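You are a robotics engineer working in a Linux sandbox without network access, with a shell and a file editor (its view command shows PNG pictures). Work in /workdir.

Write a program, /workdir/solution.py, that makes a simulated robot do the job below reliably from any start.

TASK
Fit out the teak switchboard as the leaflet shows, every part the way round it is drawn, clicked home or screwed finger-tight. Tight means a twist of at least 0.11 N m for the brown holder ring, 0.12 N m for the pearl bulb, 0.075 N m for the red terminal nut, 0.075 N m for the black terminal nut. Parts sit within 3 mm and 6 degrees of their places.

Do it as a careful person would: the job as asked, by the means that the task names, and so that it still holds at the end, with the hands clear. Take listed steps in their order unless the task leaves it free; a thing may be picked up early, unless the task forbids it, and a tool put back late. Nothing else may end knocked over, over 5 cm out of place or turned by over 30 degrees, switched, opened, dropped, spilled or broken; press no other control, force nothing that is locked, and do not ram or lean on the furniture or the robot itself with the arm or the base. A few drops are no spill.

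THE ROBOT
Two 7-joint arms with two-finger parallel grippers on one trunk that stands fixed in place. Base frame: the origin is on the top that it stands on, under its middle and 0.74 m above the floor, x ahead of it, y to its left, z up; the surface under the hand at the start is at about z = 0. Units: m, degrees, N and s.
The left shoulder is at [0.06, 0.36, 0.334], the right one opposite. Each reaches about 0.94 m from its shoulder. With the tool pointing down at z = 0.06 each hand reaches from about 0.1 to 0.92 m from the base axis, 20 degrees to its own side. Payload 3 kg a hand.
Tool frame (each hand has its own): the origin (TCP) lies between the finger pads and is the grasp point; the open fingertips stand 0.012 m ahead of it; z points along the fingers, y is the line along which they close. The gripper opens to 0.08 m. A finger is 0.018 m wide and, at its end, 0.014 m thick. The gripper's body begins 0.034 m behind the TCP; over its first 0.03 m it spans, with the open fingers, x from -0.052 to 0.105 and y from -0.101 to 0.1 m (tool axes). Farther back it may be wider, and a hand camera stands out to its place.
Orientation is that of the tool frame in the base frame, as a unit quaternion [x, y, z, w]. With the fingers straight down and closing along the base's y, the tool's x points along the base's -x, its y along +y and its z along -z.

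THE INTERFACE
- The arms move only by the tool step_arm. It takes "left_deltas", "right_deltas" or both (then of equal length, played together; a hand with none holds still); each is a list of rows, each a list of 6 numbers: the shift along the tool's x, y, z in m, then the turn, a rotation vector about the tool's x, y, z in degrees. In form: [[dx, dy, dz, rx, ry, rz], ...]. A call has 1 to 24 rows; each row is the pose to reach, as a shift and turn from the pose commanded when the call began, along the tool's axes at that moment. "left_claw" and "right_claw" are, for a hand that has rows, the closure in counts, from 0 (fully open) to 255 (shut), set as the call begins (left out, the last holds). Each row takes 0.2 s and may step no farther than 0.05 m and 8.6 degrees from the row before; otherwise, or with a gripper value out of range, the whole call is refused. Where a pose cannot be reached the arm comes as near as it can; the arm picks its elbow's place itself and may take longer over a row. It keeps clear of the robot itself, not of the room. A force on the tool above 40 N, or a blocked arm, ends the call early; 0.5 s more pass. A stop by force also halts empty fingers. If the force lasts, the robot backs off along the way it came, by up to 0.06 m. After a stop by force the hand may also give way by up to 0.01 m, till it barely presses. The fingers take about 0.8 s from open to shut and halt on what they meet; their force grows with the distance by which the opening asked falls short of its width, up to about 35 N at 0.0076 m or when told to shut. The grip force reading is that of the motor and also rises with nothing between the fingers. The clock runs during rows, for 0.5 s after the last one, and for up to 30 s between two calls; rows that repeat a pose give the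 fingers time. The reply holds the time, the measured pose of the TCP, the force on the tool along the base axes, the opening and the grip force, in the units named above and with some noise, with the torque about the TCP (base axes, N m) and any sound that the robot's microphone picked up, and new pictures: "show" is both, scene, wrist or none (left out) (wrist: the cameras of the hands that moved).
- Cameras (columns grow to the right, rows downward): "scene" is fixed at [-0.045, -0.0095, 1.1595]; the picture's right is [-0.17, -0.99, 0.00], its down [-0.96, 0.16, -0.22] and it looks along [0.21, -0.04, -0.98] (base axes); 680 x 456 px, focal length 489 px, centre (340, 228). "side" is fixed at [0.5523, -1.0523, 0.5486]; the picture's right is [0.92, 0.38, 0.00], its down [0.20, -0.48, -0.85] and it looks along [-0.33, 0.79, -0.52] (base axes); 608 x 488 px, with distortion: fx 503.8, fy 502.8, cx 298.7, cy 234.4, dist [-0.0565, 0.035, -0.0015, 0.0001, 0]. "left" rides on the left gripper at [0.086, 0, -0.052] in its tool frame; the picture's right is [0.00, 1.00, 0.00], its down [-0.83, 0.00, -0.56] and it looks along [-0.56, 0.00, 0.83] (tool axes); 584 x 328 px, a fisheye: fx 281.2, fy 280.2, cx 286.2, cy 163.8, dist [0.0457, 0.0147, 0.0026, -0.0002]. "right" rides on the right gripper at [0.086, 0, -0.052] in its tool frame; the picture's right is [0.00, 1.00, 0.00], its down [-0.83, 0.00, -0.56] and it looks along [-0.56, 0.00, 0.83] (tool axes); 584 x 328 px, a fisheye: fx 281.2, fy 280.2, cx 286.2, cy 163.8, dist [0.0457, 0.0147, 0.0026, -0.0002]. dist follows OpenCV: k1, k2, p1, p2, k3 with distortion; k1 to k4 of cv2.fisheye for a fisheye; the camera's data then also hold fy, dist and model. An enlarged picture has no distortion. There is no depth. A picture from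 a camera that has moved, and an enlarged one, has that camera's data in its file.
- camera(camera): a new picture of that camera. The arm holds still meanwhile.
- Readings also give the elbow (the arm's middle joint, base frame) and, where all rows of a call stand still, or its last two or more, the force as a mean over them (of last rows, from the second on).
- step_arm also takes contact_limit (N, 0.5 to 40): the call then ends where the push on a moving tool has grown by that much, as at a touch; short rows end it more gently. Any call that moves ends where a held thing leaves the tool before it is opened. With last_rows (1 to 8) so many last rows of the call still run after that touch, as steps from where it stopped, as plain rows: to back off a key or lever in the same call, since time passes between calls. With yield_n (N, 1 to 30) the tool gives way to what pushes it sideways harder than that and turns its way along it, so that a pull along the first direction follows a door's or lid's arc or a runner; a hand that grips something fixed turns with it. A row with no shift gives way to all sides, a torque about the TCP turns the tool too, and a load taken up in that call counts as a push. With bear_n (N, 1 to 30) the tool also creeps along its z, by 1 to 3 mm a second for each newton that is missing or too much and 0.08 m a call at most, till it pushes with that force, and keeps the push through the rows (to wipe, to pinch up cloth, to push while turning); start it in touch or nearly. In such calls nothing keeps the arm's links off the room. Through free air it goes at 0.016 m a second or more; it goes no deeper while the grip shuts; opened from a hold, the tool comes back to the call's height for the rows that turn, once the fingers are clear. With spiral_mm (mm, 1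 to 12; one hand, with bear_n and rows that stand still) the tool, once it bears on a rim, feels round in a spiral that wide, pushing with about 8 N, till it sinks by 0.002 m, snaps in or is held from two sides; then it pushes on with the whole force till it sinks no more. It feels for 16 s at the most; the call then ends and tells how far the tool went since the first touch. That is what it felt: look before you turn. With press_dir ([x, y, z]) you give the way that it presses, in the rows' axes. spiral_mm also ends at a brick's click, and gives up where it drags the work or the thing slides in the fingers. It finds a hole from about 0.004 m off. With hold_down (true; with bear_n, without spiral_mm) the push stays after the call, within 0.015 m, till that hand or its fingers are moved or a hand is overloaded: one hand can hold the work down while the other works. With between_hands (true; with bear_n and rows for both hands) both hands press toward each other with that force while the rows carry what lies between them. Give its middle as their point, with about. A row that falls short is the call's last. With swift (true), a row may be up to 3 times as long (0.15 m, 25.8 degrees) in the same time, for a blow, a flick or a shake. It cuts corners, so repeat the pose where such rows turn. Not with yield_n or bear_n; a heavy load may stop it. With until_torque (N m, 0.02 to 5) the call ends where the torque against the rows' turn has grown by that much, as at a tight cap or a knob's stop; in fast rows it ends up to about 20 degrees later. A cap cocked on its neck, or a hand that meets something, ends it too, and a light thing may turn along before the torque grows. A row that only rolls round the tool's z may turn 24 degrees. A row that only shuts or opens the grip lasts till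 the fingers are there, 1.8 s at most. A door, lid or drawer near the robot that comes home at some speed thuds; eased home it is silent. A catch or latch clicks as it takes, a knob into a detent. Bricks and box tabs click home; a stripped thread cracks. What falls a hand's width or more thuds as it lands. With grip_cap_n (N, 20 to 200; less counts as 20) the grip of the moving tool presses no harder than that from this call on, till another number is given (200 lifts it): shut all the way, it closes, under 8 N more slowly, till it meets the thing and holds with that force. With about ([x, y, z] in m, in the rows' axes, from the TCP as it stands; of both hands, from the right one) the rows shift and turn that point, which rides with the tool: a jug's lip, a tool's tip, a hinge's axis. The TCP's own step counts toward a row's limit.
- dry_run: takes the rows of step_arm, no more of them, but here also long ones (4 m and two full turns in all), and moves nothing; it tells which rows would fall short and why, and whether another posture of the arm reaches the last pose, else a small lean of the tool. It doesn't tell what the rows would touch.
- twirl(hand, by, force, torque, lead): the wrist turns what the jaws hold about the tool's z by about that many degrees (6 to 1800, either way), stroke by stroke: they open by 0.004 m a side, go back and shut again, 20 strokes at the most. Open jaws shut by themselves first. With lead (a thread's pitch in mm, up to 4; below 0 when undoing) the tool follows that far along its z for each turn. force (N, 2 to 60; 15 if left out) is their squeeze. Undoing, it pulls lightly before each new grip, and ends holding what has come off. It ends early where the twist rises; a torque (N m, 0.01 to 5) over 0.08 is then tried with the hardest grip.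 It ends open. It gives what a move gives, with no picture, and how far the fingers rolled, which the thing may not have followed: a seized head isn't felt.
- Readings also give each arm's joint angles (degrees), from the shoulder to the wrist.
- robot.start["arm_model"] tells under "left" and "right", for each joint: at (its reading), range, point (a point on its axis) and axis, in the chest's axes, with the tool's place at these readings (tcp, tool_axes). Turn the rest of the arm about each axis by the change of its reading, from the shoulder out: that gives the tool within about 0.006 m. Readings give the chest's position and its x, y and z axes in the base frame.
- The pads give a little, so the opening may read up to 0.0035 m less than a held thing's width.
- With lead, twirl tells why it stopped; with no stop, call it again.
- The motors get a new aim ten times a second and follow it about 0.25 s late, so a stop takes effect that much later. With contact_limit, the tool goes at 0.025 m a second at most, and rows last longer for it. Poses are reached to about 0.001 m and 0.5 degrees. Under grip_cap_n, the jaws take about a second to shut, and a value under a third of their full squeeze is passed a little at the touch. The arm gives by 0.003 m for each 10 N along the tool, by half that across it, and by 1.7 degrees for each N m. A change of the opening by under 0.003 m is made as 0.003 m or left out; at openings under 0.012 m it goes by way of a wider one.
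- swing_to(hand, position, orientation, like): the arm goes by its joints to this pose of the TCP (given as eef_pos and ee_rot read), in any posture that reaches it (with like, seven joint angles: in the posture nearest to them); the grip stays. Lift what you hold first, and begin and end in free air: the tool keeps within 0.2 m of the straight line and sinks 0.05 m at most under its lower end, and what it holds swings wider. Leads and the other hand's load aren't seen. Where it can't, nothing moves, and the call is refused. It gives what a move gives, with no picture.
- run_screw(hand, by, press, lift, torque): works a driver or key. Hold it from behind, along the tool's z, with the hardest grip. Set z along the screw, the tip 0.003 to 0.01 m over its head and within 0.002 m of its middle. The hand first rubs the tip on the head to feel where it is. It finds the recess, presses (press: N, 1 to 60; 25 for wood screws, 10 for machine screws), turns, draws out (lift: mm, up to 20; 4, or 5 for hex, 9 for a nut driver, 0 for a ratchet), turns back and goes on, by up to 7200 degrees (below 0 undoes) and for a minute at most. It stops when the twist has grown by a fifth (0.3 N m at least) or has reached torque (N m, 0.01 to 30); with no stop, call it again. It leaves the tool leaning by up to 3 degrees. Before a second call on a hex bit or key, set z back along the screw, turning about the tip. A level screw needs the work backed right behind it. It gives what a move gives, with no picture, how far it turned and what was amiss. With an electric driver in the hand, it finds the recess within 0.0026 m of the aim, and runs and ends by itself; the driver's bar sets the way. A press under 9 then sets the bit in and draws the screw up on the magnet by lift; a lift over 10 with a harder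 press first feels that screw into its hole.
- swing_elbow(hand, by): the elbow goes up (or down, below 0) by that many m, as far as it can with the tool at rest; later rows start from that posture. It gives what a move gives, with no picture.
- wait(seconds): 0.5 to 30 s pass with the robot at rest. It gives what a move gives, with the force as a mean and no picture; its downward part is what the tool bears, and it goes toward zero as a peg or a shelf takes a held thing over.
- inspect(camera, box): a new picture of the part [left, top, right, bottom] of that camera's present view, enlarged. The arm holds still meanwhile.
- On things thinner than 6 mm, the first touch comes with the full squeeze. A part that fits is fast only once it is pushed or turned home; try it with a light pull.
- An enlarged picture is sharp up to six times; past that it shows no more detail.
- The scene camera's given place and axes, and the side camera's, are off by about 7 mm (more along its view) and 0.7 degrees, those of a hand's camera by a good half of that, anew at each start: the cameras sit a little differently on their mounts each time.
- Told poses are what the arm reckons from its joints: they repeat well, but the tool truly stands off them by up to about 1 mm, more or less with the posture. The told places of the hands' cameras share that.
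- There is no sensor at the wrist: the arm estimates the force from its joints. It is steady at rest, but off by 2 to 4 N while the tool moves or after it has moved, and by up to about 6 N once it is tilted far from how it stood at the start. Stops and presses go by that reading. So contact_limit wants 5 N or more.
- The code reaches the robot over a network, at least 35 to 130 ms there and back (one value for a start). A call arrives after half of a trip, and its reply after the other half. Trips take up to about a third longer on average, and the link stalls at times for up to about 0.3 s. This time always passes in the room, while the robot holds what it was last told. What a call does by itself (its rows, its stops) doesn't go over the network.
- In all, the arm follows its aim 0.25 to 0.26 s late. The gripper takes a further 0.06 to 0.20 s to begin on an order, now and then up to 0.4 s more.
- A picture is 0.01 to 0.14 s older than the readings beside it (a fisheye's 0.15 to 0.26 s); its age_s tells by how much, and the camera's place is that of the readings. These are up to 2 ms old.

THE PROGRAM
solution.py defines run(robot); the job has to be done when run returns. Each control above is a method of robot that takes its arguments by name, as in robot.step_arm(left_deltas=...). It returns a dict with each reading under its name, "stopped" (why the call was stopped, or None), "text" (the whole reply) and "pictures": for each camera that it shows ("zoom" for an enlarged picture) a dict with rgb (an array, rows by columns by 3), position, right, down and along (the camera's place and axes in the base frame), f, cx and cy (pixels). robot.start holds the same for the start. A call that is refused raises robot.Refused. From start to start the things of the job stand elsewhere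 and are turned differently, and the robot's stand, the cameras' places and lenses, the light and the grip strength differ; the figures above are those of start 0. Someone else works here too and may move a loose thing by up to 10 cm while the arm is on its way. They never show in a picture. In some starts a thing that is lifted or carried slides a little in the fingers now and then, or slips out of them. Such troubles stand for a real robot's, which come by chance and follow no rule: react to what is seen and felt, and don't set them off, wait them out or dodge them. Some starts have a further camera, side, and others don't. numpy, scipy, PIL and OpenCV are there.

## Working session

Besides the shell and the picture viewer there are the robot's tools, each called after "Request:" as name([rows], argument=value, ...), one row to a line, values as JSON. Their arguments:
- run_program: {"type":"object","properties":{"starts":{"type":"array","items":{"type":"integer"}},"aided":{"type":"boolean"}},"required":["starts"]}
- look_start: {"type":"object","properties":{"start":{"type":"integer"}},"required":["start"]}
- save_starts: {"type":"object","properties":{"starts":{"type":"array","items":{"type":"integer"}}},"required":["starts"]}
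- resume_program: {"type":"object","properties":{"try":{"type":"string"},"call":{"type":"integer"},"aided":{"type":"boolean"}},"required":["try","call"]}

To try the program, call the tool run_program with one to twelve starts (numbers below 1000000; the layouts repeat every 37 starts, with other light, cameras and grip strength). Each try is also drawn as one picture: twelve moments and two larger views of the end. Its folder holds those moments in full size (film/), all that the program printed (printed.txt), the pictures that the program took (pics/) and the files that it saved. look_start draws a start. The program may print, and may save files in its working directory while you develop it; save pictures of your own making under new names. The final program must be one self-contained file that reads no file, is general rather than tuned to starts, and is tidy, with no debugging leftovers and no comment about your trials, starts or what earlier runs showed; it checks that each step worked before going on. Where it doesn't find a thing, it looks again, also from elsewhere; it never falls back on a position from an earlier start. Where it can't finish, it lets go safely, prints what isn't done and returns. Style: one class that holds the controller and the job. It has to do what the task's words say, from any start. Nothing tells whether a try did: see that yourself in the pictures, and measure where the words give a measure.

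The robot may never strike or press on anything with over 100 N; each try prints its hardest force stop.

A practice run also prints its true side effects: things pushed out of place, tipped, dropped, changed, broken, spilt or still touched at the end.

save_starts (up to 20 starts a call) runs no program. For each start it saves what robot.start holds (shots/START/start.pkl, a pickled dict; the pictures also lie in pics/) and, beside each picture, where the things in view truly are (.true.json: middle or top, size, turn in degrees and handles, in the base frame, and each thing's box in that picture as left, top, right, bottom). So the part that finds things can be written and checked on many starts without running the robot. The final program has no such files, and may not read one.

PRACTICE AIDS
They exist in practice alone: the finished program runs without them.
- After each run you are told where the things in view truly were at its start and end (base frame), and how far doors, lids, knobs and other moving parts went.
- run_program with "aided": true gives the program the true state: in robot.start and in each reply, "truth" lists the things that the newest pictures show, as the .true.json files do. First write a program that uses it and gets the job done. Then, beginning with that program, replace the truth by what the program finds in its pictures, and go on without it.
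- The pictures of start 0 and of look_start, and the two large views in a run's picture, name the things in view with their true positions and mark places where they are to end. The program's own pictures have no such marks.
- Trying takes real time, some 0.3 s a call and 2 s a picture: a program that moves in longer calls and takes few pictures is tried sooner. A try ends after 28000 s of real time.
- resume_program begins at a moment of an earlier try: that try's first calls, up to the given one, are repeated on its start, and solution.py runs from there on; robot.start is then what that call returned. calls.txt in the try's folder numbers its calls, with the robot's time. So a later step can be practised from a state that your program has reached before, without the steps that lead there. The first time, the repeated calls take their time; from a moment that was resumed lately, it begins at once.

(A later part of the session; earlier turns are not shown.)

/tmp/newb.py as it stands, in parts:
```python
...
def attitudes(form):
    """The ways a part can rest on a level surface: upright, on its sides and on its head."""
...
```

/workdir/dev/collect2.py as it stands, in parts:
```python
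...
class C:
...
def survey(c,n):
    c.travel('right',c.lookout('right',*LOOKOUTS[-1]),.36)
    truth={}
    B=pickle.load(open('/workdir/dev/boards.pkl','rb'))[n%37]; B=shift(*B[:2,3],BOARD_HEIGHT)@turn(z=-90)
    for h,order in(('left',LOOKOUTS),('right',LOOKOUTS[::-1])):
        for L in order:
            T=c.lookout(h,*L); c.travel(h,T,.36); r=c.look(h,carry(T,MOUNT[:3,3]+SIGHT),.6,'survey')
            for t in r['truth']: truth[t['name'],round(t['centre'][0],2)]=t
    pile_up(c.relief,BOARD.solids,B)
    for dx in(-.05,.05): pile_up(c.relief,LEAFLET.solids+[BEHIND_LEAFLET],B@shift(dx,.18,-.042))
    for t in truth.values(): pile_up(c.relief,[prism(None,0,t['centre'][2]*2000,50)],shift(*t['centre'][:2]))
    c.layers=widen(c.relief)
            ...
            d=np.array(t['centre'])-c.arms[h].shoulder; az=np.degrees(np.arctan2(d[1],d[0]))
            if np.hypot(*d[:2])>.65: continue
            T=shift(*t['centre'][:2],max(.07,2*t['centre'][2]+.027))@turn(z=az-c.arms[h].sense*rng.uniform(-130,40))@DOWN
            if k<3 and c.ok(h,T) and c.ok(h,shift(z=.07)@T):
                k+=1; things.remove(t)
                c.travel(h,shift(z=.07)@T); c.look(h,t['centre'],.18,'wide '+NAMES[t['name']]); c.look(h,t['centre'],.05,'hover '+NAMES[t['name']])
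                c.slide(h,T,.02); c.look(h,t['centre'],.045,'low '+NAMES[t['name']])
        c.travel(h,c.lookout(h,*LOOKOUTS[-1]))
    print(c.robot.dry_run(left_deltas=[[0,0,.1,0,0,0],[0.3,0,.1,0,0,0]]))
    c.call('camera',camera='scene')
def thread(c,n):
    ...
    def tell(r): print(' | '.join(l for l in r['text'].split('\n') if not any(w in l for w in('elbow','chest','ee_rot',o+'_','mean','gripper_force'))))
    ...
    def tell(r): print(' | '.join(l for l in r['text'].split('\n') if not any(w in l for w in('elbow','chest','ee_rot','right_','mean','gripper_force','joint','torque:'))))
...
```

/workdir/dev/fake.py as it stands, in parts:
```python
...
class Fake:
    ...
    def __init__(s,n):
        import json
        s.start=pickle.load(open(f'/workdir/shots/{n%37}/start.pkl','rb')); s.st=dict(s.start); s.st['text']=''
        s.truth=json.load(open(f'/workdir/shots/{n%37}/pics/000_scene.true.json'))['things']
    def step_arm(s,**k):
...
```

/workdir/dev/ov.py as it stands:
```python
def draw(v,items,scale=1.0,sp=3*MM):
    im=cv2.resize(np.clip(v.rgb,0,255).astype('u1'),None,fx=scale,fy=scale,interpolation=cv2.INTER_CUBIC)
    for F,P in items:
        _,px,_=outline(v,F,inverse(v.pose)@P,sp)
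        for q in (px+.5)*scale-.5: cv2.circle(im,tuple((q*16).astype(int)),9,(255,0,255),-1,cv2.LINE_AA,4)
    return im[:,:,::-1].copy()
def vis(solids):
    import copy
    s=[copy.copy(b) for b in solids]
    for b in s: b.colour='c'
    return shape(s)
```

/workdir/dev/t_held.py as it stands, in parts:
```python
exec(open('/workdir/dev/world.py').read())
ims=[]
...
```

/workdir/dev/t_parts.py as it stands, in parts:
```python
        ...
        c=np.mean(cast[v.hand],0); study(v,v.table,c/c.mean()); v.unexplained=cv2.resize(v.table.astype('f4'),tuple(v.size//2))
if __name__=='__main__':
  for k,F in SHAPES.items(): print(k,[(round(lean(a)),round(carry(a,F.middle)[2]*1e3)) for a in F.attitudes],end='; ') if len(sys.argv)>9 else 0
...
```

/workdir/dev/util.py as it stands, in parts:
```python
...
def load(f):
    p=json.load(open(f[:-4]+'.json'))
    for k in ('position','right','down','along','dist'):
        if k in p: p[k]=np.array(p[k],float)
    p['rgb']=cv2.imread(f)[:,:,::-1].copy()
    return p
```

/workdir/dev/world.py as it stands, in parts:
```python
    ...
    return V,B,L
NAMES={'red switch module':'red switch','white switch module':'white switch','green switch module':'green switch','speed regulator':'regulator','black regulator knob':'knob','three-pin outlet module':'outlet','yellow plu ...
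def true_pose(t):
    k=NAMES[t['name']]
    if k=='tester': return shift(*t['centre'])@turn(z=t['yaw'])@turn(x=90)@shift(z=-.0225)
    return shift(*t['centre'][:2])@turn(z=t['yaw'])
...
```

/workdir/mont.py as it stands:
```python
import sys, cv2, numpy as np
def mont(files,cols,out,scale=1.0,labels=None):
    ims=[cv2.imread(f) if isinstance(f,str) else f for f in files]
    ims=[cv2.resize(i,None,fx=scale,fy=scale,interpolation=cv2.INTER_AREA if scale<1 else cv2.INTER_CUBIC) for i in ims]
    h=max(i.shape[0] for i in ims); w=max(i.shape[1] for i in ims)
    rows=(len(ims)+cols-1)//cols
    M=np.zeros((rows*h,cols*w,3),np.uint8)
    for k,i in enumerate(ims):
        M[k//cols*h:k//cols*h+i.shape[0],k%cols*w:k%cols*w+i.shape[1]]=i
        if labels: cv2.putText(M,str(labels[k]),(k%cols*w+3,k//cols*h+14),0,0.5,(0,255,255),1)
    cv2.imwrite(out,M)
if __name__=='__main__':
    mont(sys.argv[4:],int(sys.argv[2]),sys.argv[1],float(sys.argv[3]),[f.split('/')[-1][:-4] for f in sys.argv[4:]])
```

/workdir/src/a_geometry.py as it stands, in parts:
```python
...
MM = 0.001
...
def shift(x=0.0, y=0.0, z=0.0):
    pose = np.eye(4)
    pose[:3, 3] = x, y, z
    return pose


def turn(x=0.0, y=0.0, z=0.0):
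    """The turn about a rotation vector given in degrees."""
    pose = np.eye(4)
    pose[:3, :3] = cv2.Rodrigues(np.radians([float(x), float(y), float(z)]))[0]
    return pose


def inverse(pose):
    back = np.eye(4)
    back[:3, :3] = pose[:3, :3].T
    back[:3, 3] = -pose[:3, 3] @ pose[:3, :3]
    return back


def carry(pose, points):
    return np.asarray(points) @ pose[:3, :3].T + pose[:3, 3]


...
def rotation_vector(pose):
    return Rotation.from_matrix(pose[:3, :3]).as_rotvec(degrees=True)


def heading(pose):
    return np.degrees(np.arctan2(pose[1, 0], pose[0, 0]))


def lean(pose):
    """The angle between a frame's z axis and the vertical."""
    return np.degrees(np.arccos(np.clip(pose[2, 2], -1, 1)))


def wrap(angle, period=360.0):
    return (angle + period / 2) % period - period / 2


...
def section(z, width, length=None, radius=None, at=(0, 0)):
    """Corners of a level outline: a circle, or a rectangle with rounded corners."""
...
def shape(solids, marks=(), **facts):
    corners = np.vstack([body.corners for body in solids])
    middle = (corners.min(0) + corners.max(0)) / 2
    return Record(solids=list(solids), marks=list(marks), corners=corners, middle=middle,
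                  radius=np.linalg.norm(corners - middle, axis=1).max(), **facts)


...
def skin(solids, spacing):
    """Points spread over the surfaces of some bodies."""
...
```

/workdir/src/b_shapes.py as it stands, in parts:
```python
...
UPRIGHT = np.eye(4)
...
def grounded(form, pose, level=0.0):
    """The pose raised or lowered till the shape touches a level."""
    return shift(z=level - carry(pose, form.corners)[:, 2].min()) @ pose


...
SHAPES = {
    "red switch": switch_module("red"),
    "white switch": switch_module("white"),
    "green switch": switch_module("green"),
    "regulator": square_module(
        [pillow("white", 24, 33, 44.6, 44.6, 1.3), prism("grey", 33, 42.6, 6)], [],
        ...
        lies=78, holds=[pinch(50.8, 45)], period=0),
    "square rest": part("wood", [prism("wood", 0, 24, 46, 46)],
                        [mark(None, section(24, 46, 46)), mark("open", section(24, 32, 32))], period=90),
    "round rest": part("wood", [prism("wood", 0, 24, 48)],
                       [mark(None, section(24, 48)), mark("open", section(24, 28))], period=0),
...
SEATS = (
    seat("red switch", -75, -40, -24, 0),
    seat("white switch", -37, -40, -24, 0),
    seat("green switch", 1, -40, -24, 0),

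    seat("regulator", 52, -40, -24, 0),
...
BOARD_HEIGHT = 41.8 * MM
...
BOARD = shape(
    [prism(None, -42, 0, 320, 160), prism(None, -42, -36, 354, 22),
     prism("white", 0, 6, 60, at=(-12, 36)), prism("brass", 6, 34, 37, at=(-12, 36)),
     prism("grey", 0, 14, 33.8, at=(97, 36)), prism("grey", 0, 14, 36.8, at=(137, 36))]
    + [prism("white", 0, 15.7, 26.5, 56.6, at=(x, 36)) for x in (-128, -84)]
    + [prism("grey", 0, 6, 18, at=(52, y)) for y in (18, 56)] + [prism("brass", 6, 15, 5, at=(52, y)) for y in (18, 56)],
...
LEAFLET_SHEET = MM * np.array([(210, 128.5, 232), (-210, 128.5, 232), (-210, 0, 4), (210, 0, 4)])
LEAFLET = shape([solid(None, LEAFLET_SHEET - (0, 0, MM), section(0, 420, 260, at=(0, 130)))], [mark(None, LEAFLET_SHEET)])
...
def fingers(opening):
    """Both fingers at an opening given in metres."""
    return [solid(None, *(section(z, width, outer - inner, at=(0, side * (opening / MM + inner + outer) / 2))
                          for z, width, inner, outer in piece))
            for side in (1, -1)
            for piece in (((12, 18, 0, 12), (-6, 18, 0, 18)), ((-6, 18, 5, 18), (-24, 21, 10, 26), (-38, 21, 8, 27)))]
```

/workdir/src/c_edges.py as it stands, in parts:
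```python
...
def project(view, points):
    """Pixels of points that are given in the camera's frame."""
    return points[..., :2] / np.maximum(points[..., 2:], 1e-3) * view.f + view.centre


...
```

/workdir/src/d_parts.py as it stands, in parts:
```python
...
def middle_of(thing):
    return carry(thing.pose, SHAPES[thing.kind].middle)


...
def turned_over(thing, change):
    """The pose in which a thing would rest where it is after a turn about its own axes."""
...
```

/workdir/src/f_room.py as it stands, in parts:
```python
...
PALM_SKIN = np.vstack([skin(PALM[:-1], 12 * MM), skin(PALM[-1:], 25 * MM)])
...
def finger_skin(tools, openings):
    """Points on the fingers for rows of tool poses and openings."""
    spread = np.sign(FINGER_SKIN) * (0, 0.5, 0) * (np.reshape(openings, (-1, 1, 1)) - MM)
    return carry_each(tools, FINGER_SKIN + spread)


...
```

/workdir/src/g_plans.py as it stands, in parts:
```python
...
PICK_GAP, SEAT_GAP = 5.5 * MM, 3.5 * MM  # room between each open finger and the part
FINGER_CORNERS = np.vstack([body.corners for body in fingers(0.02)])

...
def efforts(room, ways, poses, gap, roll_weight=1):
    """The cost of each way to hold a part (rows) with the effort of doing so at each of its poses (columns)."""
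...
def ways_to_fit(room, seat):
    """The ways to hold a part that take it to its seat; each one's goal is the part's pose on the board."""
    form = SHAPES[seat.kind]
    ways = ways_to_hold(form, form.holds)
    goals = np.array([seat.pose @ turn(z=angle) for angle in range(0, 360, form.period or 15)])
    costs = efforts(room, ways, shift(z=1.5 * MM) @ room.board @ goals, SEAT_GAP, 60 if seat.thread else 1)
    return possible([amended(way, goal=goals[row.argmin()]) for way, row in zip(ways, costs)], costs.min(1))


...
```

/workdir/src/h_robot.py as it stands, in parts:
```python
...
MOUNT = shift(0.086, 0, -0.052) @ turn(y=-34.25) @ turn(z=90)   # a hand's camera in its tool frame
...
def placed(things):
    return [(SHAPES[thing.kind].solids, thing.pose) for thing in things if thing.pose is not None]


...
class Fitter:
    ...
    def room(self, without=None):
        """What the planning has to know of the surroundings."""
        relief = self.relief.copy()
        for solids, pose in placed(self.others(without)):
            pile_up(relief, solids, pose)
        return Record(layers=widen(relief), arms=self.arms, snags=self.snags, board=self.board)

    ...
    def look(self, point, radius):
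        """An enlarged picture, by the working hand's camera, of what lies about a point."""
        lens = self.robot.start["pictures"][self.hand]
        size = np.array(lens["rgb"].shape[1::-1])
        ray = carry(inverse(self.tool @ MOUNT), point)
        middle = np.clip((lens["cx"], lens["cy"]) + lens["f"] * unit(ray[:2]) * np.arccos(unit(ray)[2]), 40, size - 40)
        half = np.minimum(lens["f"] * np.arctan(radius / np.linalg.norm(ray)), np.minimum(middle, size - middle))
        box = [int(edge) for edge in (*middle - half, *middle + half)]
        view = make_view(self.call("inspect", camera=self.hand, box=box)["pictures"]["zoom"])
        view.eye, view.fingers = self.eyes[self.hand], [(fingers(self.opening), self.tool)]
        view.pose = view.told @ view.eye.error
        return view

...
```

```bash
    def height_over(self, home):
        return (self.tool @ inverse(self.load.grasp) - home)[2, 3]

    def push_home(self):
        """Push the load into its seat till it clicks."""
        thing = self.load.thing
        for spiral in (3, 5, 7):
            home = self.aim()
            clicked = self.press(28, spiral)
            if not clicked and self.height_over(home) < thing.seat.depth - 3 * MM:
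                clicked = self.press(30, 2)
            if clicked:
                self.let_go(home, SEAT_GAP)
                return
            self.feel(shift(z=thing.seat.depth + 0.004) @ home @ self.load.grasp)
            if self.height_over(home) < 4 * MM:
                self.let_go(home, SEAT_GAP)
                return
        raise RuntimeError(f"the {thing.kind} does not click home")

    def screw_home(self):
        """Set the load on its thread and turn it till it is tight."""
        load, thing, thread = self.load, self.load.thing, self.load.thing.seat.thread
        square = load.grasp
        for spiral in (3, 5, 7):
            home = self.aim()
            self.feel(shift(z=thread.length - 3 * MM) @ home @ load.grasp)
            if self.height_over(home) > thread.length + 1.5 * MM:
                self.press(8, spiral)
            if self.height_over(home) < thread.length + 1.5 * MM:
                break
        else:
            raise RuntimeError(f"the {thing.kind} does not find its thread")
        if not close(load.grasp, square, 2 * MM, 2):
            self.set_grip(load.width + 2 * SEAT_GAP)
            self.slide(shift(z=thread.length) @ home @ square, 3 * MM)
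        self.load, thing.pose, rolled = None, home, 0.0
        needed = 360 * thread.length / MM / thread.pitch
        for _ in range(6):
            reply = self.call("twirl", hand=self.hand, by=min(1440, 1.5 * needed - rolled + 10), force=15,
                              torque=thread.torque, lead=thread.pitch)
            rolled += abs(reply.get("fingers rolled", 0))
            tight = "torque asked" in (reply["stopped"] or "")
            if (tight and rolled > 0.7 * needed) or rolled > 1.5 * needed:
                break
        if not tight or rolled < 0.7 * needed:
            raise RuntimeError(f"the {thing.kind} does not screw home")

    def back_off(self):
        """After a setback, remember the pose that did not work out and rise into free air."""
        if self.bound_for is not None:
            self.snags[self.hand].append(self.bound_for)
            self.bound_for = None
        with contextlib.suppress(RuntimeError):
            if self.tool[2, 3] < 0.16:
                self.slide(withdrawn(self.tool, 0.05), 0.012)

    # ------------------------------------------------------------ the job

    def persist(self, task, attempts):
        """Call task(attempt) till it tells that it is done, backing off after each setback."""
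        for attempt in range(attempts):
            try:
                if task(attempt):
                    return
            except RuntimeError as setback:
                print(f"Setback: {setback}.")
                self.back_off()
        raise LookupError("no way to go on was found")

    def advance(self, part):
        """Take a part one move nearer to its seat; tells whether it is home."""
        if self.load:
            self.set_down()
        if part.lost:
            self.search(part)
        self.pick(*self.next_to_take(part))
        if self.load.thing is not part or self.load.goal is None:
            return False
        if part.seat.thread:
            self.screw_home()
        else:
            self.push_home()
        part.fitted, self.bound_for = True, None
        self.back_off()
        return True

    def stand_clear(self):
        if self.load:
            self.set_down()
        self.park()
        return True

    def run(self):
        try:
            self.persist(lambda attempt: self.get_bearings(8 * attempt) or True, 3)
            for part in self.parts:
                self.persist(lambda attempt: self.advance(part), ATTEMPTS)
        except LookupError as failure:
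            print(f"Stopped: {failure}.")
        with contextlib.suppress(LookupError):
            self.persist(lambda attempt: self.stand_clear(), 4)
        left = [part.kind for part in self.parts if not part.fitted]
        print(f"Not fitted: {', '.join(left)}." if left else "The switchboard is fitted out.")


def run(robot):
    Fitter(robot).run()
E
sed -i 's/^import itertools/import contextlib\nimport itertools/' src/a_geometry.py
cat > build.sh <<'E'
#!/bin/sh
# build.sh [extra files]: src/*.py (+ dev harness) -> solution.py
cd /workdir; python - "$@" <<'P'
import glob,sys
open('solution.py','w').write('\n\n\n'.join(open(f).read().strip('\n') for f in sorted(glob.glob('src/*.py'))+sys.argv[1:])+'\n')
P
python -m py_compile solution.py && wc -l solution.py
E
chmod +x build.sh; ./build.sh; grep -h -B1 -A1 "heard" runs/010_*/printed.txt | cut -c1-500 | head -12; grep -rh "rolled" runs/011_start43/*.txt | cut -c1-300 | head -5; cat src/e_arm.py | sed -n 28,42p
```

```text
1658 solution.py
time_s: 82.9 | right_eef_pos: [0.4361, 0.0177, 0.066] | right_wrist_force: [0.3, -0.5, 0.9] | right_wrist_torque: [0.17, 0.01, -0.11] | right_grip_width: 0.0246 | right_joint angles: [71.9, 27.7, -24.5, 129.2, 25.2, 27.3, 118.8] | fingers rolled: 1080.0 | strokes: 7
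time_s: 160.6 | right_eef_pos: [0.4362, 0.0182, 0.0638] | right_wrist_force: [-0.7, 0.3, 1.4] | right_wrist_torque: [-0.06, -0.13, -0.15] | right_grip_width: 0.0246 | right_joint angles: [61.2, 26.2, -14.5, 129.7, 13.6, 25.5, 75.5] | fingers rolled: 1046.0 | strokes: 8 | stopped: the twist at the wr
time_s: 172.2 | right_eef_pos: [0.4362, 0.0182, 0.0636] | right_wrist_force: [-0.7, -0.2, 1.4] | right_wrist_torque: [0.09, -0.03, -0.08] | right_grip_width: 0.0246 | right_joint angles: [61.1, 26.2, -14.4, 129.7, 13.6, 25.4, 76.2] | fingers rolled: 1.0 | strokes: 2 | stopped: the twist at the wrist
time_s: 257.4 | right_eef_pos: [0.3976, 0.0179, 0.0667] | right_wrist_force: [-0.8, -0.5, 0.7] | right_wrist_torque: [0.24, -0.12, 0.0] | right_grip_width: 0.0246 | right_joint angles: [-64.8, -49.8, 116.5, 129.5, 68.1, 48.3, -25.6] | fingers rolled: 960.0 | strokes: 6
time_s: 318.2 | right_eef_pos: [0.3984, 0.018, 0.0645] | right_wrist_force: [-0.7, -0.2, 1.0] | right_wrist_torque: [0.11, -0.12, 0.13] | right_grip_width: 0.0246 | right_joint angles: [-64.3, -51.0, 116.1, 129.4, 70.0, 48.8, -6.5] | fingers rolled: 920.0 | strokes: 6
    return chain @ arm.tool, np.stack(points, 1), np.stack(axes, 1)


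def solve_arm(arm, tools):
    """Joint angles with the elbow up for each tool pose, and whether they reach it."""
    flange = tools[:, :3, 3] - 0.2 * tools[:, :3, 2] - arm.shoulder
    azimuth = np.degrees(np.arctan2(flange[:, 1], flange[:, 0]))
    roll = np.degrees(np.arctan2(-tools[:, 0, 1] - tools[:, 1, 0], tools[:, 1, 1] - tools[:, 0, 0]))
    joints = np.tile([0.0, 20.0, 0.0, 125.0, 0.0, 40.0, 0.0], (len(tools), 1))
    middle = arm.limits[6].mean()
    joints[:, 0] = arm.sense * azimuth
    joints[:, 6] = middle + wrap(arm.sense * (azimuth - roll) - middle)
    for step in range(16):
        reached, points, axes = forward(arm, joints)
        error = np.hstack([tools[:, :3, 3] - reached[:, :3, 3],
```

```bash
cd /workdir; grep -rh "heard" runs/*/printed.txt runs/*/log.txt | grep -o ".\{0,60\}heard.\{0,200\}" | cut -c1-280 | awk 'NR%9==1' | head -8; for r in 011_start43 011_start117 011_start154; do echo $r; grep -h "joint angles" runs/$r/log.txt | sed -E 's/.*time_s: ([0-9.]*).*joint angles: (\[[^]]*\])(.{0,45}).*/\1 \2 \3/' | head -7; done; grep -h "twirl" runs/011_start43/calls.txt | cut -c1-200 | head -3; wc -l src/*
```

```text
0.01] | right_grip_width: 0.08 | right_gripper_force: 0.1 | heard: snap
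.04] | left_grip_width: 0.0217 | left_gripper_force: 37.4 | heard: snap
011_start43
21.3 [26.2, 26.1, 17.4, 129.5, -17.0, 26.4, -33.0]  | right joints allow a turn about the tool's
82.9 [71.9, 27.7, -24.5, 129.2, 25.2, 27.3, 118.8]  | fingers rolled: 1080.0 | strokes: 7
160.6 [61.2, 26.2, -14.5, 129.7, 13.6, 25.5, 75.5]  | fingers rolled: 1046.0 | strokes: 8 | stop
172.2 [61.1, 26.2, -14.4, 129.7, 13.6, 25.4, 76.2]  | fingers rolled: 1.0 | strokes: 2 | stopped
196.6 [-67.8, -44.7, 120.3, 130.2, 62.7, 42.9, -83.1]  | right joints allow a turn about the tool's
257.4 [-64.8, -49.8, 116.5, 129.5, 68.1, 48.3, -25.6]  | fingers rolled: 960.0 | strokes: 6
318.2 [-64.3, -51.0, 116.1, 129.4, 70.0, 48.8, -6.5]  | fingers rolled: 920.0 | strokes: 6
011_start117
19.2 [-1.7, 16.0, -3.2, 139.7, -1.2, 44.1, -4.1]  | left joints allow a turn about the tool's 
38.0 [23.3, 7.0, 14.0, 146.7, -3.7, 26.6, -49.4]  | left joints allow a turn about the tool's 
113.8 [6.9, 9.8, 29.2, 146.6, -9.7, 25.1, -110.0]  | head pan, tilt: [9.1, 62.9] | fingers roll
128.4 [4.9, 10.1, 31.0, 146.5, -10.7, 25.3, -122.0]  | head pan, tilt: [9.1, 62.9] | fingers roll
142.1 [4.7, 10.2, 31.2, 146.5, -10.7, 25.2, -122.7]  | head pan, tilt: [9.1, 62.9] | fingers roll
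156.6 [3.6, 10.3, 32.2, 146.4, -11.2, 25.3, -128.6]  | head pan, tilt: [9.1, 62.9] | fingers roll
170.6 [2.2, 10.5, 33.5, 146.5, -11.7, 25.3, -136.2]  | head pan, tilt: [9.1, 62.9] | fingers roll
011_start154
21.4 [26.4, 26.0, 17.2, 129.3, -16.7, 27.1, -32.9]  | right joints allow a turn about the tool's
83.0 [50.9, 25.0, -5.2, 129.7, 6.1, 25.8, 69.0]  | fingers rolled: 479.0 | strokes: 10
156.0 [36.5, 25.4, 8.0, 129.4, -6.7, 26.5, 17.2]  | fingers rolled: 659.0 | strokes: 10
221.9 [44.8, 25.5, 0.4, 129.2, 0.1, 26.3, 22.9]  | fingers rolled: 610.0 | strokes: 9
229.7 [59.8, 26.4, -13.3, 128.9, 13.5, 27.0, 103.3]  | fingers rolled: 90.0 | strokes: 2
250.0 [52.7, 25.8, -6.8, 129.1, 7.2, 26.4, 77.9]  | fingers rolled: 90.0 | strokes: 2
264.0 [59.6, 26.5, -13.2, 128.8, 14.2, 27.1, 102.7]  | fingers rolled: 90.0 | strokes: 2
13 82.9 s twirl
15 160.6 s twirl
17 172.2 s twirl
  165 src/a_geometry.py
  198 src/b_shapes.py
  165 src/c_edges.py
   86 src/d_board.py
  218 src/d_parts.py
   50 src/e_arm.py
   96 src/f_room.py
  138 src/g_plans.py
  528 src/h_robot.py
 1644 total
```

```bash
cd /workdir; python - <<'E'
def sub(f,a,b):
    s=open(f).read(); assert s.count(a)==1,(f,a,s.count(a)); open(f,'w').write(s.replace(a,b))
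sub('src/g_plans.py','''    costs = efforts(room, ways, shift(z=1.5 * MM) @ room.board @ goals, SEAT_GAP, 60 if seat.thread else 1)
''','''    poses = shift(z=1.5 * MM) @ room.board @ goals
    costs = efforts(room, ways, poses, SEAT_GAP)
    if seat.thread:
        costs += efforts(room, ways, poses @ turn(z=-STROKE / 2), SEAT_GAP, roll_weight=30) / 2
''')
sub('src/g_plans.py','FINGER_CORNERS =','STROKE = 160                            # how far the wrist turns a thread at a time\nFINGER_CORNERS =')
E
cat > dev/edit.py <<'E'
def sub(f,a,b):
    f='/workdir/src/'+f if '/' not in f else f
    s=open(f).read(); assert s.count(a)==1,(f,a,s.count(a)); open(f,'w').write(s.replace(a,b))
E
cat > dev/sim.py <<'E'
# kinematic stand-in with a crude renderer:  python dev/sim.py N [drop] [move]
exec(open('/workdir/dev/world.py').read())
import json,resource
cv2.setNumThreads(1)
RGB=dict(red=(190,30,30),orange=(230,110,30),yellow=(220,175,30),green=(40,140,70),blue=(40,80,170),brown=(85,55,42),wood=(150,110,65),white=(230,230,228),black=(25,25,25),grey=(165,165,168),slate=(60,62,66),brass=(170,140,70),olive=(60,60,40),open=(100,100,100))
def layout(n):
    B=pickle.load(open('/workdir/dev/boards.pkl','rb'))[n%37]; B=shift(*B[:2,3],BOARD_HEIGHT)@turn(z=-90); T=[]; rng=np.random.default_rng(n)
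    for t in json.load(open(f'/workdir/shots/{n%37}/pics/000_scene.true.json'))['things']:
        k=NAMES[t['name']]; T.append(Record(kind=k,pose=grounded(SHAPES[k],true_pose(t)),home=False))
    for k in [s.kind for s in SEATS]+['square rest','round rest']:
        if sum(t.kind==k for t in T)<1+(k=='fuse carrier'):
            for i in range(999):
                p=carry(B,(rng.uniform(-.45,.45),rng.uniform(-.2,.08),-BOARD_HEIGHT)); b=carry(inverse(B),p)
                if (abs(b[0])>.23 or b[1]<-.13) and min(np.hypot(p[0]-.06,abs(p[1])-.36),np.hypot(*p[:2]))>.22 and min(np.linalg.norm((middle_of(t)-p)[:2]) for t in T)>.07: break
            T.append(Record(kind=k,pose=shift(*p)@turn(z=rng.uniform(0,360)),home=False))
    return B,B@shift(.02,.18,-BOARD_HEIGHT),T
class Sim:
    class Refused(Exception): pass
    def __init__(s,n,faults=()):
        s.start=pickle.load(open(f'/workdir/shots/{n%37}/start.pkl','rb')); s.st={k:v for k,v in s.start.items() if k!='pictures'}; s.st['text']=''
        s.B,s.L,s.T=layout(n); s.held={}; s.faults=list(faults); s.rng=np.random.default_rng(n); s.pics=0
    def tool(s,h):
        p=shift(*s.st[h+'_eef_pos']); p[:3,:3]=Rotation.from_quat(s.st[h+'_ee_rot']).as_matrix(); return p
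    def put(s,h,p):
        s.st[h+'_eef_pos']=list(p[:3,3]); s.st[h+'_ee_rot']=list(Rotation.from_matrix(p[:3,:3]).as_quat())
        if h in s.held: t,H=s.held[h]; t.pose=p@H
    def seat(s,t):
        for q in SEATS:
            if q.kind==t.kind and np.linalg.norm((s.B@q.pose-t.pose)[:2,3])<.003: return q
    def step_arm(s,**k):
        s.st=dict(s.st,text='',stopped=None); json.dumps(k)
        h='left' if 'left_deltas' in k else 'right'; rows=np.array([[0]*6]+k[h+'_deltas']); assert len(rows)<=25
        assert np.linalg.norm(np.diff(rows[:,:3],axis=0),axis=1).max()<=.05
        r=Rotation.from_rotvec(rows[:,3:],degrees=True); assert np.degrees((r[:-1].inv()*r[1:]).magnitude()).max()<=8.6
        T0=s.tool(h)
        if h+'_claw' in k:
            w=(255-k[h+'_claw'])/255*.0805
            if w>0 and h in s.held:
                t,_=s.held.pop(h)
                if not s.seat(t): t.loose=0; t.pose=grounded(SHAPES[t.kind],turned_over(t,UPRIGHT))
            if w==0:
                for t in s.T:
                    if np.linalg.norm(middle_of(t)-T0[:3,3])>.05 or t.home: continue
                    p=carry(inverse(T0)@t.pose,skin(SHAPES[t.kind].solids,.002)); p=p[(abs(p[:,0])<.009)&(p[:,2]<.0125)&(p[:,2]>-.006)&(abs(p[:,1])<s.st[h+'_grip_width']/2)]
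                    if len(p): w=np.ptp(p[:,1])-.001; s.held[h]=(t,shift(y=-(p[:,1].max()+p[:,1].min())/2)@inverse(T0)@t.pose)
            s.st[h+'_grip_width']=w
        for row in rows[1:]:
            T=T0@shift(*row[:3])@turn(*row[3:]); s.put(h,T); s.st['time_s']+=.2
            if T[2,3]<.3:
                P=np.vstack([carry(T,PALM_SKIN),finger_skin(T[None],s.st[h+'_grip_width'])[0]])
                for name,(solids,pose) in [('board',(BOARD.solids,s.B)),('leaflet',(LEAFLET.solids,s.L))]+[(t.kind,placed([t])[0]) for t in s.T if t is not s.held.get(h,[0])[0] and np.linalg.norm(t.pose[:3,3]-T[:3,3])<.16]:
                    Q=carry(inverse(pose),P)
                    for b in solids:
                        q=Q[np.linalg.norm(Q-b.middle,axis=1)<b.radius]
                        if len(q) and (q@b.planes[:,:3].T+b.planes[:,3]).max(1).min()<-.0008: print('!!HIT',name,T[:3,3].round(3))
            if 'drop' in s.faults and h in s.held and T[2,3]>.08 and s.rng.random()<.02:
                t,_=s.held.pop(h); F=SHAPES[t.kind]; b=carry(inverse(s.B),T[:3,3]); on=abs(b[0])<.19 and abs(b[1])<.11
                t.pose=shift(*T[:2,3],on*BOARD_HEIGHT)@turn(z=s.rng.uniform(0,360))@F.attitudes[s.rng.integers(len(F.attitudes)-(t.kind=='bulb'))]; print('!!DROP',t.kind,on,round(lean(t.pose)))
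                s.st[h+'_grip_width']=0; s.st['stopped']='left'; return s.st
        s.st['time_s']+=.5
        if 'bear_n' in k and h in s.held:
            t=s.held[h][0]; q=s.seat(t); s.st['time_s']+=5
            if q and not q.thread and (not SHAPES[t.kind].period or abs(wrap(heading(t.pose)+90,SHAPES[t.kind].period))<6):
                s.put(h,shift(*(s.B@q.pose-t.pose)[:3,3])@s.tool(h)); t.home=True; s.st['text']='heard: snap'
        return s.st
    def twirl(s,hand,by,**k):
        t,_=s.held.pop(hand); q=s.seat(t); t.pose=s.B@q.pose; t.home=True; n=360*q.thread.length/MM/q.thread.pitch
        s.st=dict(s.st,stopped='rose to the torque asked for'); s.st['fingers rolled']=n; s.st[hand+'_grip_width']+=.009; s.st['time_s']+=n/15; s.put(hand,s.tool(hand)@turn(z=70)); return s.st
    def inspect(s,camera,box):
        assert 0<=box[0]<box[2]<=584 and 0<=box[1]<box[3]<=328,box
        s.pics+=1; L=s.start['pictures'][camera]; c=(np.add(box[:2],box[2:])/2-(L['cx'],L['cy']))/L['f']; sz=np.subtract(box[2:],box[:2])
        C=s.tool(camera)@MOUNT@turn(x=-np.degrees(c[1]),y=np.degrees(c[0])); size=np.int32(sz/sz.max()*584+.5); f=292/np.tan(min(sz.max()/2/L['f'],.92))
        v=Record(f=f,centre=size/2-.5); im=np.full((*size[::-1],3),120,'u1'); back=inverse(C@shift(.002,-.002,.003)@turn(.3,-.2,.2))
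        def fill(pts,pose,col):
            p=carry(back@pose,pts)
            if p[:,2].min()<.01: p=np.vstack([p+k*(np.roll(p,j,0)-p) for k in np.linspace(0,1,30) for j in(1,len(p)//2)])
            p=p[p[:,2]>.01]
            if len(p)>2: cv2.fillConvexPoly(im,cv2.convexHull(np.int32(project(v,p)*16)),tuple(map(int,col)),cv2.LINE_8,4)
        fill(LEAFLET_SHEET,s.L,(235,235,235))
        for b in BOARD.solids[1::-1]: fill(b.corners,s.B,(100,72,60))
        fill(section(0,320,160),s.B,(200,188,150))
        for m in BOARD.marks[1:12]: fill(m.corners,s.B,(50,40,30))
        for b in BOARD.solids[2:]: fill(b.corners,s.B,RGB[b.colour])
        for i in(13,15,19,20,12,14,16,17,18): fill(BOARD.marks[i].corners,s.B,(195,)*3 if i in(13,15,19,20) else(90,)*3)
        items=[(np.linalg.norm(middle_of(t)-C[:3,3]),t) for t in s.T]
        for _,t in sorted(items,key=lambda i:-i[0]):
            F=SHAPES[t.kind]; eye=carry(inverse(t.pose),C[:3,3])
            for i,b in sorted(enumerate(F.solids),key=lambda b:-abs(b[1].middle[2]-eye[2])):
                if not(t.home and carry(t.pose,b.middle)[2]<BOARD_HEIGHT): fill(b.corners,t.pose,np.array(RGB[b.colour])*(1-.1*(i%2)))
            if eye[2]>F.corners[:,2].max():
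                for m in F.marks: fill(m.corners,t.pose,RGB[m.colour or F.colour])
                for p in F.ink: fill(p+section(0,1.3,1.3),t.pose,(240,)*3 if F.ink_sign>0 else(60,)*3)
        for b in fingers(s.st[camera+'_grip_width']): fill(b.corners,s.tool(camera),(70,70,70))
        im=np.clip(im+s.rng.normal(0,2,im.shape[:2])[...,None],0,255).astype('u1'); s.last=im
        return dict(stopped=None,text='',pictures={'zoom':dict(rgb=im,f=f,cx=size[0]/2,cy=size[1]/2,position=C[:3,3],right=C[:3,0],down=C[:3,1],along=C[:3,2])})
if __name__=='__main__':
    n=int(sys.argv[1]); sim=Sim(n,sys.argv[2:]); t0=time.time()
    exec(open('/workdir/dev/harness.py').read()); os.chdir('/tmp')
    F=Logged(sim); F.run()
    print('sim',round(sim.st['time_s']),'real',round(time.time()-t0),'pics',sim.pics,'MB',resource.getrusage(0).ru_maxrss//1024,'left',[t.kind for t in sim.T if not t.home and 'rest' not in t.kind])
E
cat > dev/harness.py <<'E'
import os, sys, time, traceback, pickle, resource
np.set_printoptions(suppress=True, linewidth=200)
LIMIT = 3300
TRUE = {'red switch module':'red switch','white switch module':'white switch','green switch module':'green switch','speed regulator':'regulator','black regulator knob':'knob','three-pin outlet module':'outlet','yellow plug-in tester':'tester','porcelain fuse carrier':'fuse carrier','brown holder ring':'holder ring','pearl bulb':'bulb','red terminal nut':'red nut','black terminal nut':'black nut','grey test capacitor':'grey capacitor'}
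def mm(v): return np.round(np.asarray(v) * 1e3, 1)
def spy(name, tell):
    plain = globals()[name]
    def spied(*a, **k):
        r = plain(*a, **k); tell(r, *a); return r
    globals()[name] = spied
spy('fit_held', lambda r, v, f, t, h: print('   held', mm((r[0] @ inverse(h))[:3, 3]), rotation_vector(r[0] @ inverse(h))[1].round(1), round(r[1], 2)))
spy('read_ink', lambda r, v, f, p: print('   ink', round(heading(inverse(p) @ r[0])), round(r[1], 2)))
spy('calibrate', lambda r, *a: print('   cal', mm(r[0][:3, 3]), heading(r[0]).round(2), mm(r[1][:3, 3]), round(r[2], 2)))
spy('fit_pose', lambda r, v, f, p, *a: print('   board', mm((r[0] - p)[:2, 3]), round(r[1], 2)) if len(v) == 1 else 0)
spy('fit_resting', lambda r, v, f, p, re, lo: print('   rest', mm((r[0] - p)[:2, 3]), round(lean(r[0])), round(r[1], 2)) if re[-1] == 1 else 0)
class Logged(Fitter):
    def __init__(self, robot):
        super().__init__(robot); self.t0 = time.time(); self.truth = []; self.n = 0; self.pics = 0
    def say(self, *a): print(f"[{self.n} p{self.pics} {self.readings['time_s']:.0f}s]", *a)
    def call(self, control, **k):
        if time.time() - self.t0 > LIMIT or os.path.exists('/workdir/STOP'): raise SystemError('watchdog')
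        self.n += 1; self.pics += control == 'inspect'; r = super().call(control, **k)
        if r.get('truth'): self.truth = r['truth']
        heard = [l for l in r['text'].split('\n') if 'heard' in l]
        if r['stopped'] or heard or control == 'twirl' or 'bear_n' in k:
            self.say('  ', control, 'bear' * ('bear_n' in k), (r['stopped'] or '').split('hand): ')[-1][:130].split('; the comm')[0], heard, r.get('fingers rolled', ''), mm(self.tool[:3, 3]), mm(self.opening))
        return r
    def error(self, thing, pose=None):
        p = carry(thing.pose if pose is None else pose, SHAPES[thing.kind].middle)
        T = [t for t in self.truth if TRUE.get(t['name'], t['name']) == thing.kind]
        if not T: return ''
        t = min(T, key=lambda t: np.linalg.norm(t['centre'] - p))
        return f"err {mm(p - t['centre'])} yaw {wrap(heading(thing.pose if pose is None else pose) - t['yaw'], SHAPES[thing.kind].period or 1):.0f} tilt {t['tilt']}"
    def hunt(self, views, lost, thorough):
        t = time.process_time(); r = super().hunt(views, lost, thorough)
        if lost: self.say('hunt', f'{time.process_time() - t:.0f}s', *(f"{a.kind}:" + (f"{b.merit:.2f}@{np.int32(mm(middle_of(b)))}/{lean(b.pose):.0f}" if b else 'NONE') for a, b in zip(lost, r)))
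        return r
    def measure(self, thing, *a):
        super().measure(thing, *a); self.say('  measured', self.error(thing))
    def pick(self, thing, way):
        self.say('PICK', thing.kind, way.hand, 'fit' if way.goal is not None else 'move', round(way.cost, 1), 'cpu', round(time.process_time()))
        super().pick(thing, way); self.say('  took', self.hand, mm(self.opening), 'lean', round(180 - lean(self.tool)), np.int32(self.readings[self.hand + '_joint angles']))
    def see_load(self):
        r = super().see_load(); self.say('  load', self.error(self.load.thing, self.tool @ inverse(self.load.grasp))); return r
    def let_go(self, pose, gap):
        self.say('  let go', mm(pose[:3, 3]), 'off', mm((self.tool @ inverse(self.load.grasp) - pose)[:3, 3]), np.int32(self.readings[self.hand + '_joint angles'])); super().let_go(pose, gap)
def run(robot):
    out = sys.stdout; sys.stdout = open('log.txt', 'w', buffering=1); F = Logged(robot)
    try: F.run()
    except Exception: traceback.print_exc(file=sys.stdout)
    finally:
        print('real', round(time.time() - F.t0), 'cpu', round(time.process_time()), 'MB', resource.getrusage(0).ru_maxrss // 1024); sys.stdout = out
        print('left', [p.kind for p in F.parts if not p.fitted])
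E
timeout 550 python dev/sim.py 0 > /tmp/s0.txt 2>&1; head -50 /tmp/s0.txt | cut -c1-700; echo ...; tail -12 /tmp/s0.txt | cut -c1-250
```

```text
   cal [ 373.5 -130.1   41.8] -90.03 [ 2.3 -1.9  3.5] 0.94
   cal [ 373.5 -130.2   41.8] -90.0 [ 2.  -1.7  3.5] 0.94
Traceback (most recent call last):
  File "/workdir/dev/sim.py", line 99, in <module>
    F=Logged(sim); F.run()
                   ~~~~~^^
  File "/workdir/src/h_robot.py", line 516, in run
    self.persist(lambda attempt: self.get_bearings(8 * attempt) or True, 3)
    ~~~~~~~~~~~~^^^^^^^^^^^^^^^^^^^^^^^^^^^^^^^^^^^^^^^^^^^^^^^^^^^^^^^^^^^
  File "/workdir/src/h_robot.py", line 484, in persist
    if task(attempt):
       ~~~~^^^^^^^^^
  File "/workdir/src/h_robot.py", line 516, in <lambda>
    self.persist(lambda attempt: self.get_bearings(8 * attempt) or True, 3)
                                 ~~~~~~~~~~~~~~~~~^^^^^^^^^^^^^
  File "/workdir/src/h_robot.py", line 207, in get_bearings
    leaflet, _ = find_leaflet(views, self.board)
                 ~~~~~~~~~~~~^^^^^^^^^^^^^^^^^^^
  File "/workdir/src/d_board.py", line 67, in find_leaflet
    return fit_pose(views, LEAFLET, guesses[contrast.argmax()], (10, 10, 0, 0, 0, 2), (10, 8, 6, 4, 3), 8 * MM)
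  File "<string>", line 9, in spied
  File "/workdir/src/d_board.py", line 27, in fit_pose
    numbers, support = fit_edges(views, form, lambda numbers, view: inverse(view.pose) @ moved(numbers),
                       ~~~~~~~~~^^^^^^^^^^^^^^^^^^^^^^^^^^^^^^^^^^^^^^^^^^^^^^^^^^^^^^^^^^^^^^^^^^^^^^^^
  File "/workdir/src/c_edges.py", line 140, in fit_edges
    points, pixels, normals = outline(view, form, seen, spacing)
                              ~~~~~~~^^^^^^^^^^^^^^^^^^^^^^^^^^^
  File "/workdir/src/c_edges.py", line 104, in outline
    points, directions = map(np.vstack, zip(*(beads(loop, spacing) for loop in loops)))
    ^^^^^^^^^^^^^^^^^^
ValueError: not enough values to unpack (expected 2, got 0)
...
  File "/workdir/src/d_board.py", line 27, in fit_pose
    numbers, support = fit_edges(views, form, lambda numbers, view: inverse(view.pose) @ moved(numbers),
                       ~~~~~~~~~^^^^^^^^^^^^^^^^^^^^^^^^^^^^^^^^^^^^^^^^^^^^^^^^^^^^^^^^^^^^^^^^^^^^^^^^
                                 np.maximum(spreads, 1e-3), np.array(reaches) * MM, spacing)
                                 ^^^^^^^^^^^^^^^^^^^^^^^^^^^^^^^^^^^^^^^^^^^^^^^^^^^^^^^^^^^
  File "/workdir/src/c_edges.py", line 140, in fit_edges
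    points, pixels, normals = outline(view, form, seen, spacing)
                              ~~~~~~~^^^^^^^^^^^^^^^^^^^^^^^^^^^
  File "/workdir/src/c_edges.py", line 104, in outline
    points, directions = map(np.vstack, zip(*(beads(loop, spacing) for loop in loops)))
    ^^^^^^^^^^^^^^^^^^
ValueError: not enough values to unpack (expected 2, got 0)
```

```bash
cd /workdir; python - <<'E'
exec(open('dev/edit.py').read())
sub('c_edges.py','''    points, directions = map(np.vstack''','''    if not loops:
        return np.zeros((0, 3)), np.zeros((0, 2)), np.zeros((0, 2))
    points, directions = map(np.vstack''')
E
export OMP_NUM_THREADS=1 OPENBLAS_NUM_THREADS=1; timeout 550 python dev/sim.py 0 > /tmp/s0.txt 2>&1; head -30 /tmp/s0.txt | cut -c1-900; echo ...; grep -E "PICK|Setb|Stop|HIT|hunt" /tmp/s0.txt | cut -c1-120 | uniq | head -50;  tail -12 /tmp/s0.txt | cut -c1-250
```

```text
   cal [ 373.5 -130.1   41.8] -90.03 [ 2.3 -1.9  3.5] 0.94
   cal [ 373.5 -130.2   41.8] -90.0 [ 2.  -1.7  3.5] 0.94
[45 p20 75s] hunt 11s red switch:0.72@[483 311  17]/0 white switch:0.74@[489  34  17]/0 green switch:0.74@[279  43  17]/0 regulator:0.85@[ 269 -564   21]/0 outlet:0.88@[ 473 -607   16]/0 fuse carrier:0.81@[122 160  18]/0 fuse carrier:0.82@[182  85  18]/0 orange pilot light:0.91@[ 247 -166   18]/0 blue pilot light:0.91@[371  99  18]/0 red nut:0.97@[ 550 -343    7]/0 black nut:0.97@[ 508 -311    7]/0 grey capacitor:0.89@[ 181 -225   25]/0 blue capacitor:0.97@[ 324 -456   25]/0 tester:0.85@[ 406 -383   20]/90 knob:0.97@[ 483 -258    8]/0 holder ring:0.97@[581 220   8]/0 bulb:0.93@[300 167  36]/0 round rest:0.81@[229 -44  12]/0 square rest:0.76@[361 207  12]/0
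[45 p20 75s] PICK red switch left fit 1.1 cpu 21
   rest [ 0.4 -0.1] 0 0.88
[51 p22 90s]   measured 
   rest [ 0.  -0.1] 0 0.88
[53 p23 91s]   measured 
[57 p23 96s]   took left 43.6 lean 0 [ 21   3   6 119   0  57  28]
   held [ 0.2  0.2 -0.1] -0.2 0.83
[59 p24 100s]   load 
   board [ 0.1 -0.2] 1.0
[61 p24 108s]    step_arm bear  ['heard: snap']  [333.6 -55.4  55.8] 43.6
[61 p24 108s]   let go [333.6 -55.3  17.8] off [0.1 0.1 0.1] [ 21   3   6 119   0  57  28]
[63 p24 110s] PICK white switch left fit 1.4 cpu 22
   rest [0.2 0.5] 0 0.88
[66 p26 113s]   measured 
   rest [0.1 0.1] 0 0.88
[68 p27 115s]   measured 
[72 p27 120s]   took left 43.6 lean 0 [ 21   3   6 119   0  57  28]
   held [ 0.2  0.2 -0.1] -0.3 0.82
[74 p28 124s]   load 
   board [ 0.1 -0.2] 0.96
[76 p28 131s]    step_arm bear  ['heard: snap']  [333.6 -93.4  55.8] 43.6
[76 p28 131s]   let go [333.6 -93.3  17.8] off [0.2 0.1 0.1] [ 21   3   6 119   0  57  28]
[78 p28 134s] PICK green switch left move 3.3 cpu 23
   rest [0.5 0.1] 0 0.78
[81 p30 137s]   measured 
   rest [0.1 0. ] 0 0.78
[83 p31 139s]   measured 
...
[45 p20 75s] hunt 11s red switch:0.72@[483 311  17]/0 white switch:0.74@[489  34  17]/0 green switch:0.74@[279  43  17]/
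[45 p20 75s] PICK red switch left fit 1.1 cpu 21
[63 p24 110s] PICK white switch left fit 1.4 cpu 22
[78 p28 134s] PICK green switch left move 3.3 cpu 23
[94 p33 156s] PICK green switch left fit 1.1 cpu 26
[109 p37 181s] PICK regulator right move 0.4 cpu 28
[128 p42 211s] PICK regulator left fit 1.2 cpu 30
[145 p46 244s] PICK outlet right move 0.4 cpu 33
[164 p51 277s] PICK outlet left fit 1.0 cpu 37
[182 p55 313s] PICK fuse carrier right fit 1.3 cpu 38
[200 p59 348s] PICK fuse carrier right fit 0.8 cpu 43
[215 p63 371s] PICK orange pilot light left fit 0.7 cpu 44
[233 p67 404s] PICK blue pilot light left fit 0.9 cpu 45
[248 p71 425s] PICK black nut right fit 2.4 cpu 47
[266 p76 454s] PICK knob left fit 3.8 cpu 51
[285 p81 488s] PICK tester right move 0.3 cpu 55
[303 p86 515s] PICK tester right move 1.0 cpu 61
[321 p91 546s] PICK blue capacitor right move 0.4 cpu 68
[338 p96 574s] PICK blue capacitor right fit 0.8 cpu 72
[354 p101 594s] PICK blue capacitor right fit 0.8 cpu 74
[370 p106 610s] PICK blue capacitor right fit 0.8 cpu 76
[386 p111 627s] PICK blue capacitor right fit 0.8 cpu 78
[402 p116 644s] PICK blue capacitor right fit 0.8 cpu 80
Stopped: no way to go on was found.
   ink 0 0.65
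   rest [0. 0.] 0 1.0
[405 p118 645s]   measured 
   rest [0. 0.] 0 1.0
[407 p119 646s]   measured 
[411 p119 652s]   took right 28.9 lean 0 [  0 -27   0 147   0  60   0]
Stopped: no way to go on was found.
   held [-0.  0.  0.] -0.1 0.91
[414 p121 654s]   load 
[416 p121 658s]   let go [ 513.4 -520.2    0. ] off [ 0.   0.  -0.5] [  0 -27   0 147   0  60   0]
Not fitted: red nut, black nut, grey capacitor, blue capacitor, tester, knob, holder ring, bulb.
sim 665 real 82 pics 121 MB 213 left ['knob', 'tester', 'holder ring', 'bulb', 'red nut', 'black nut', 'grey capacitor', 'blue capacitor']
```

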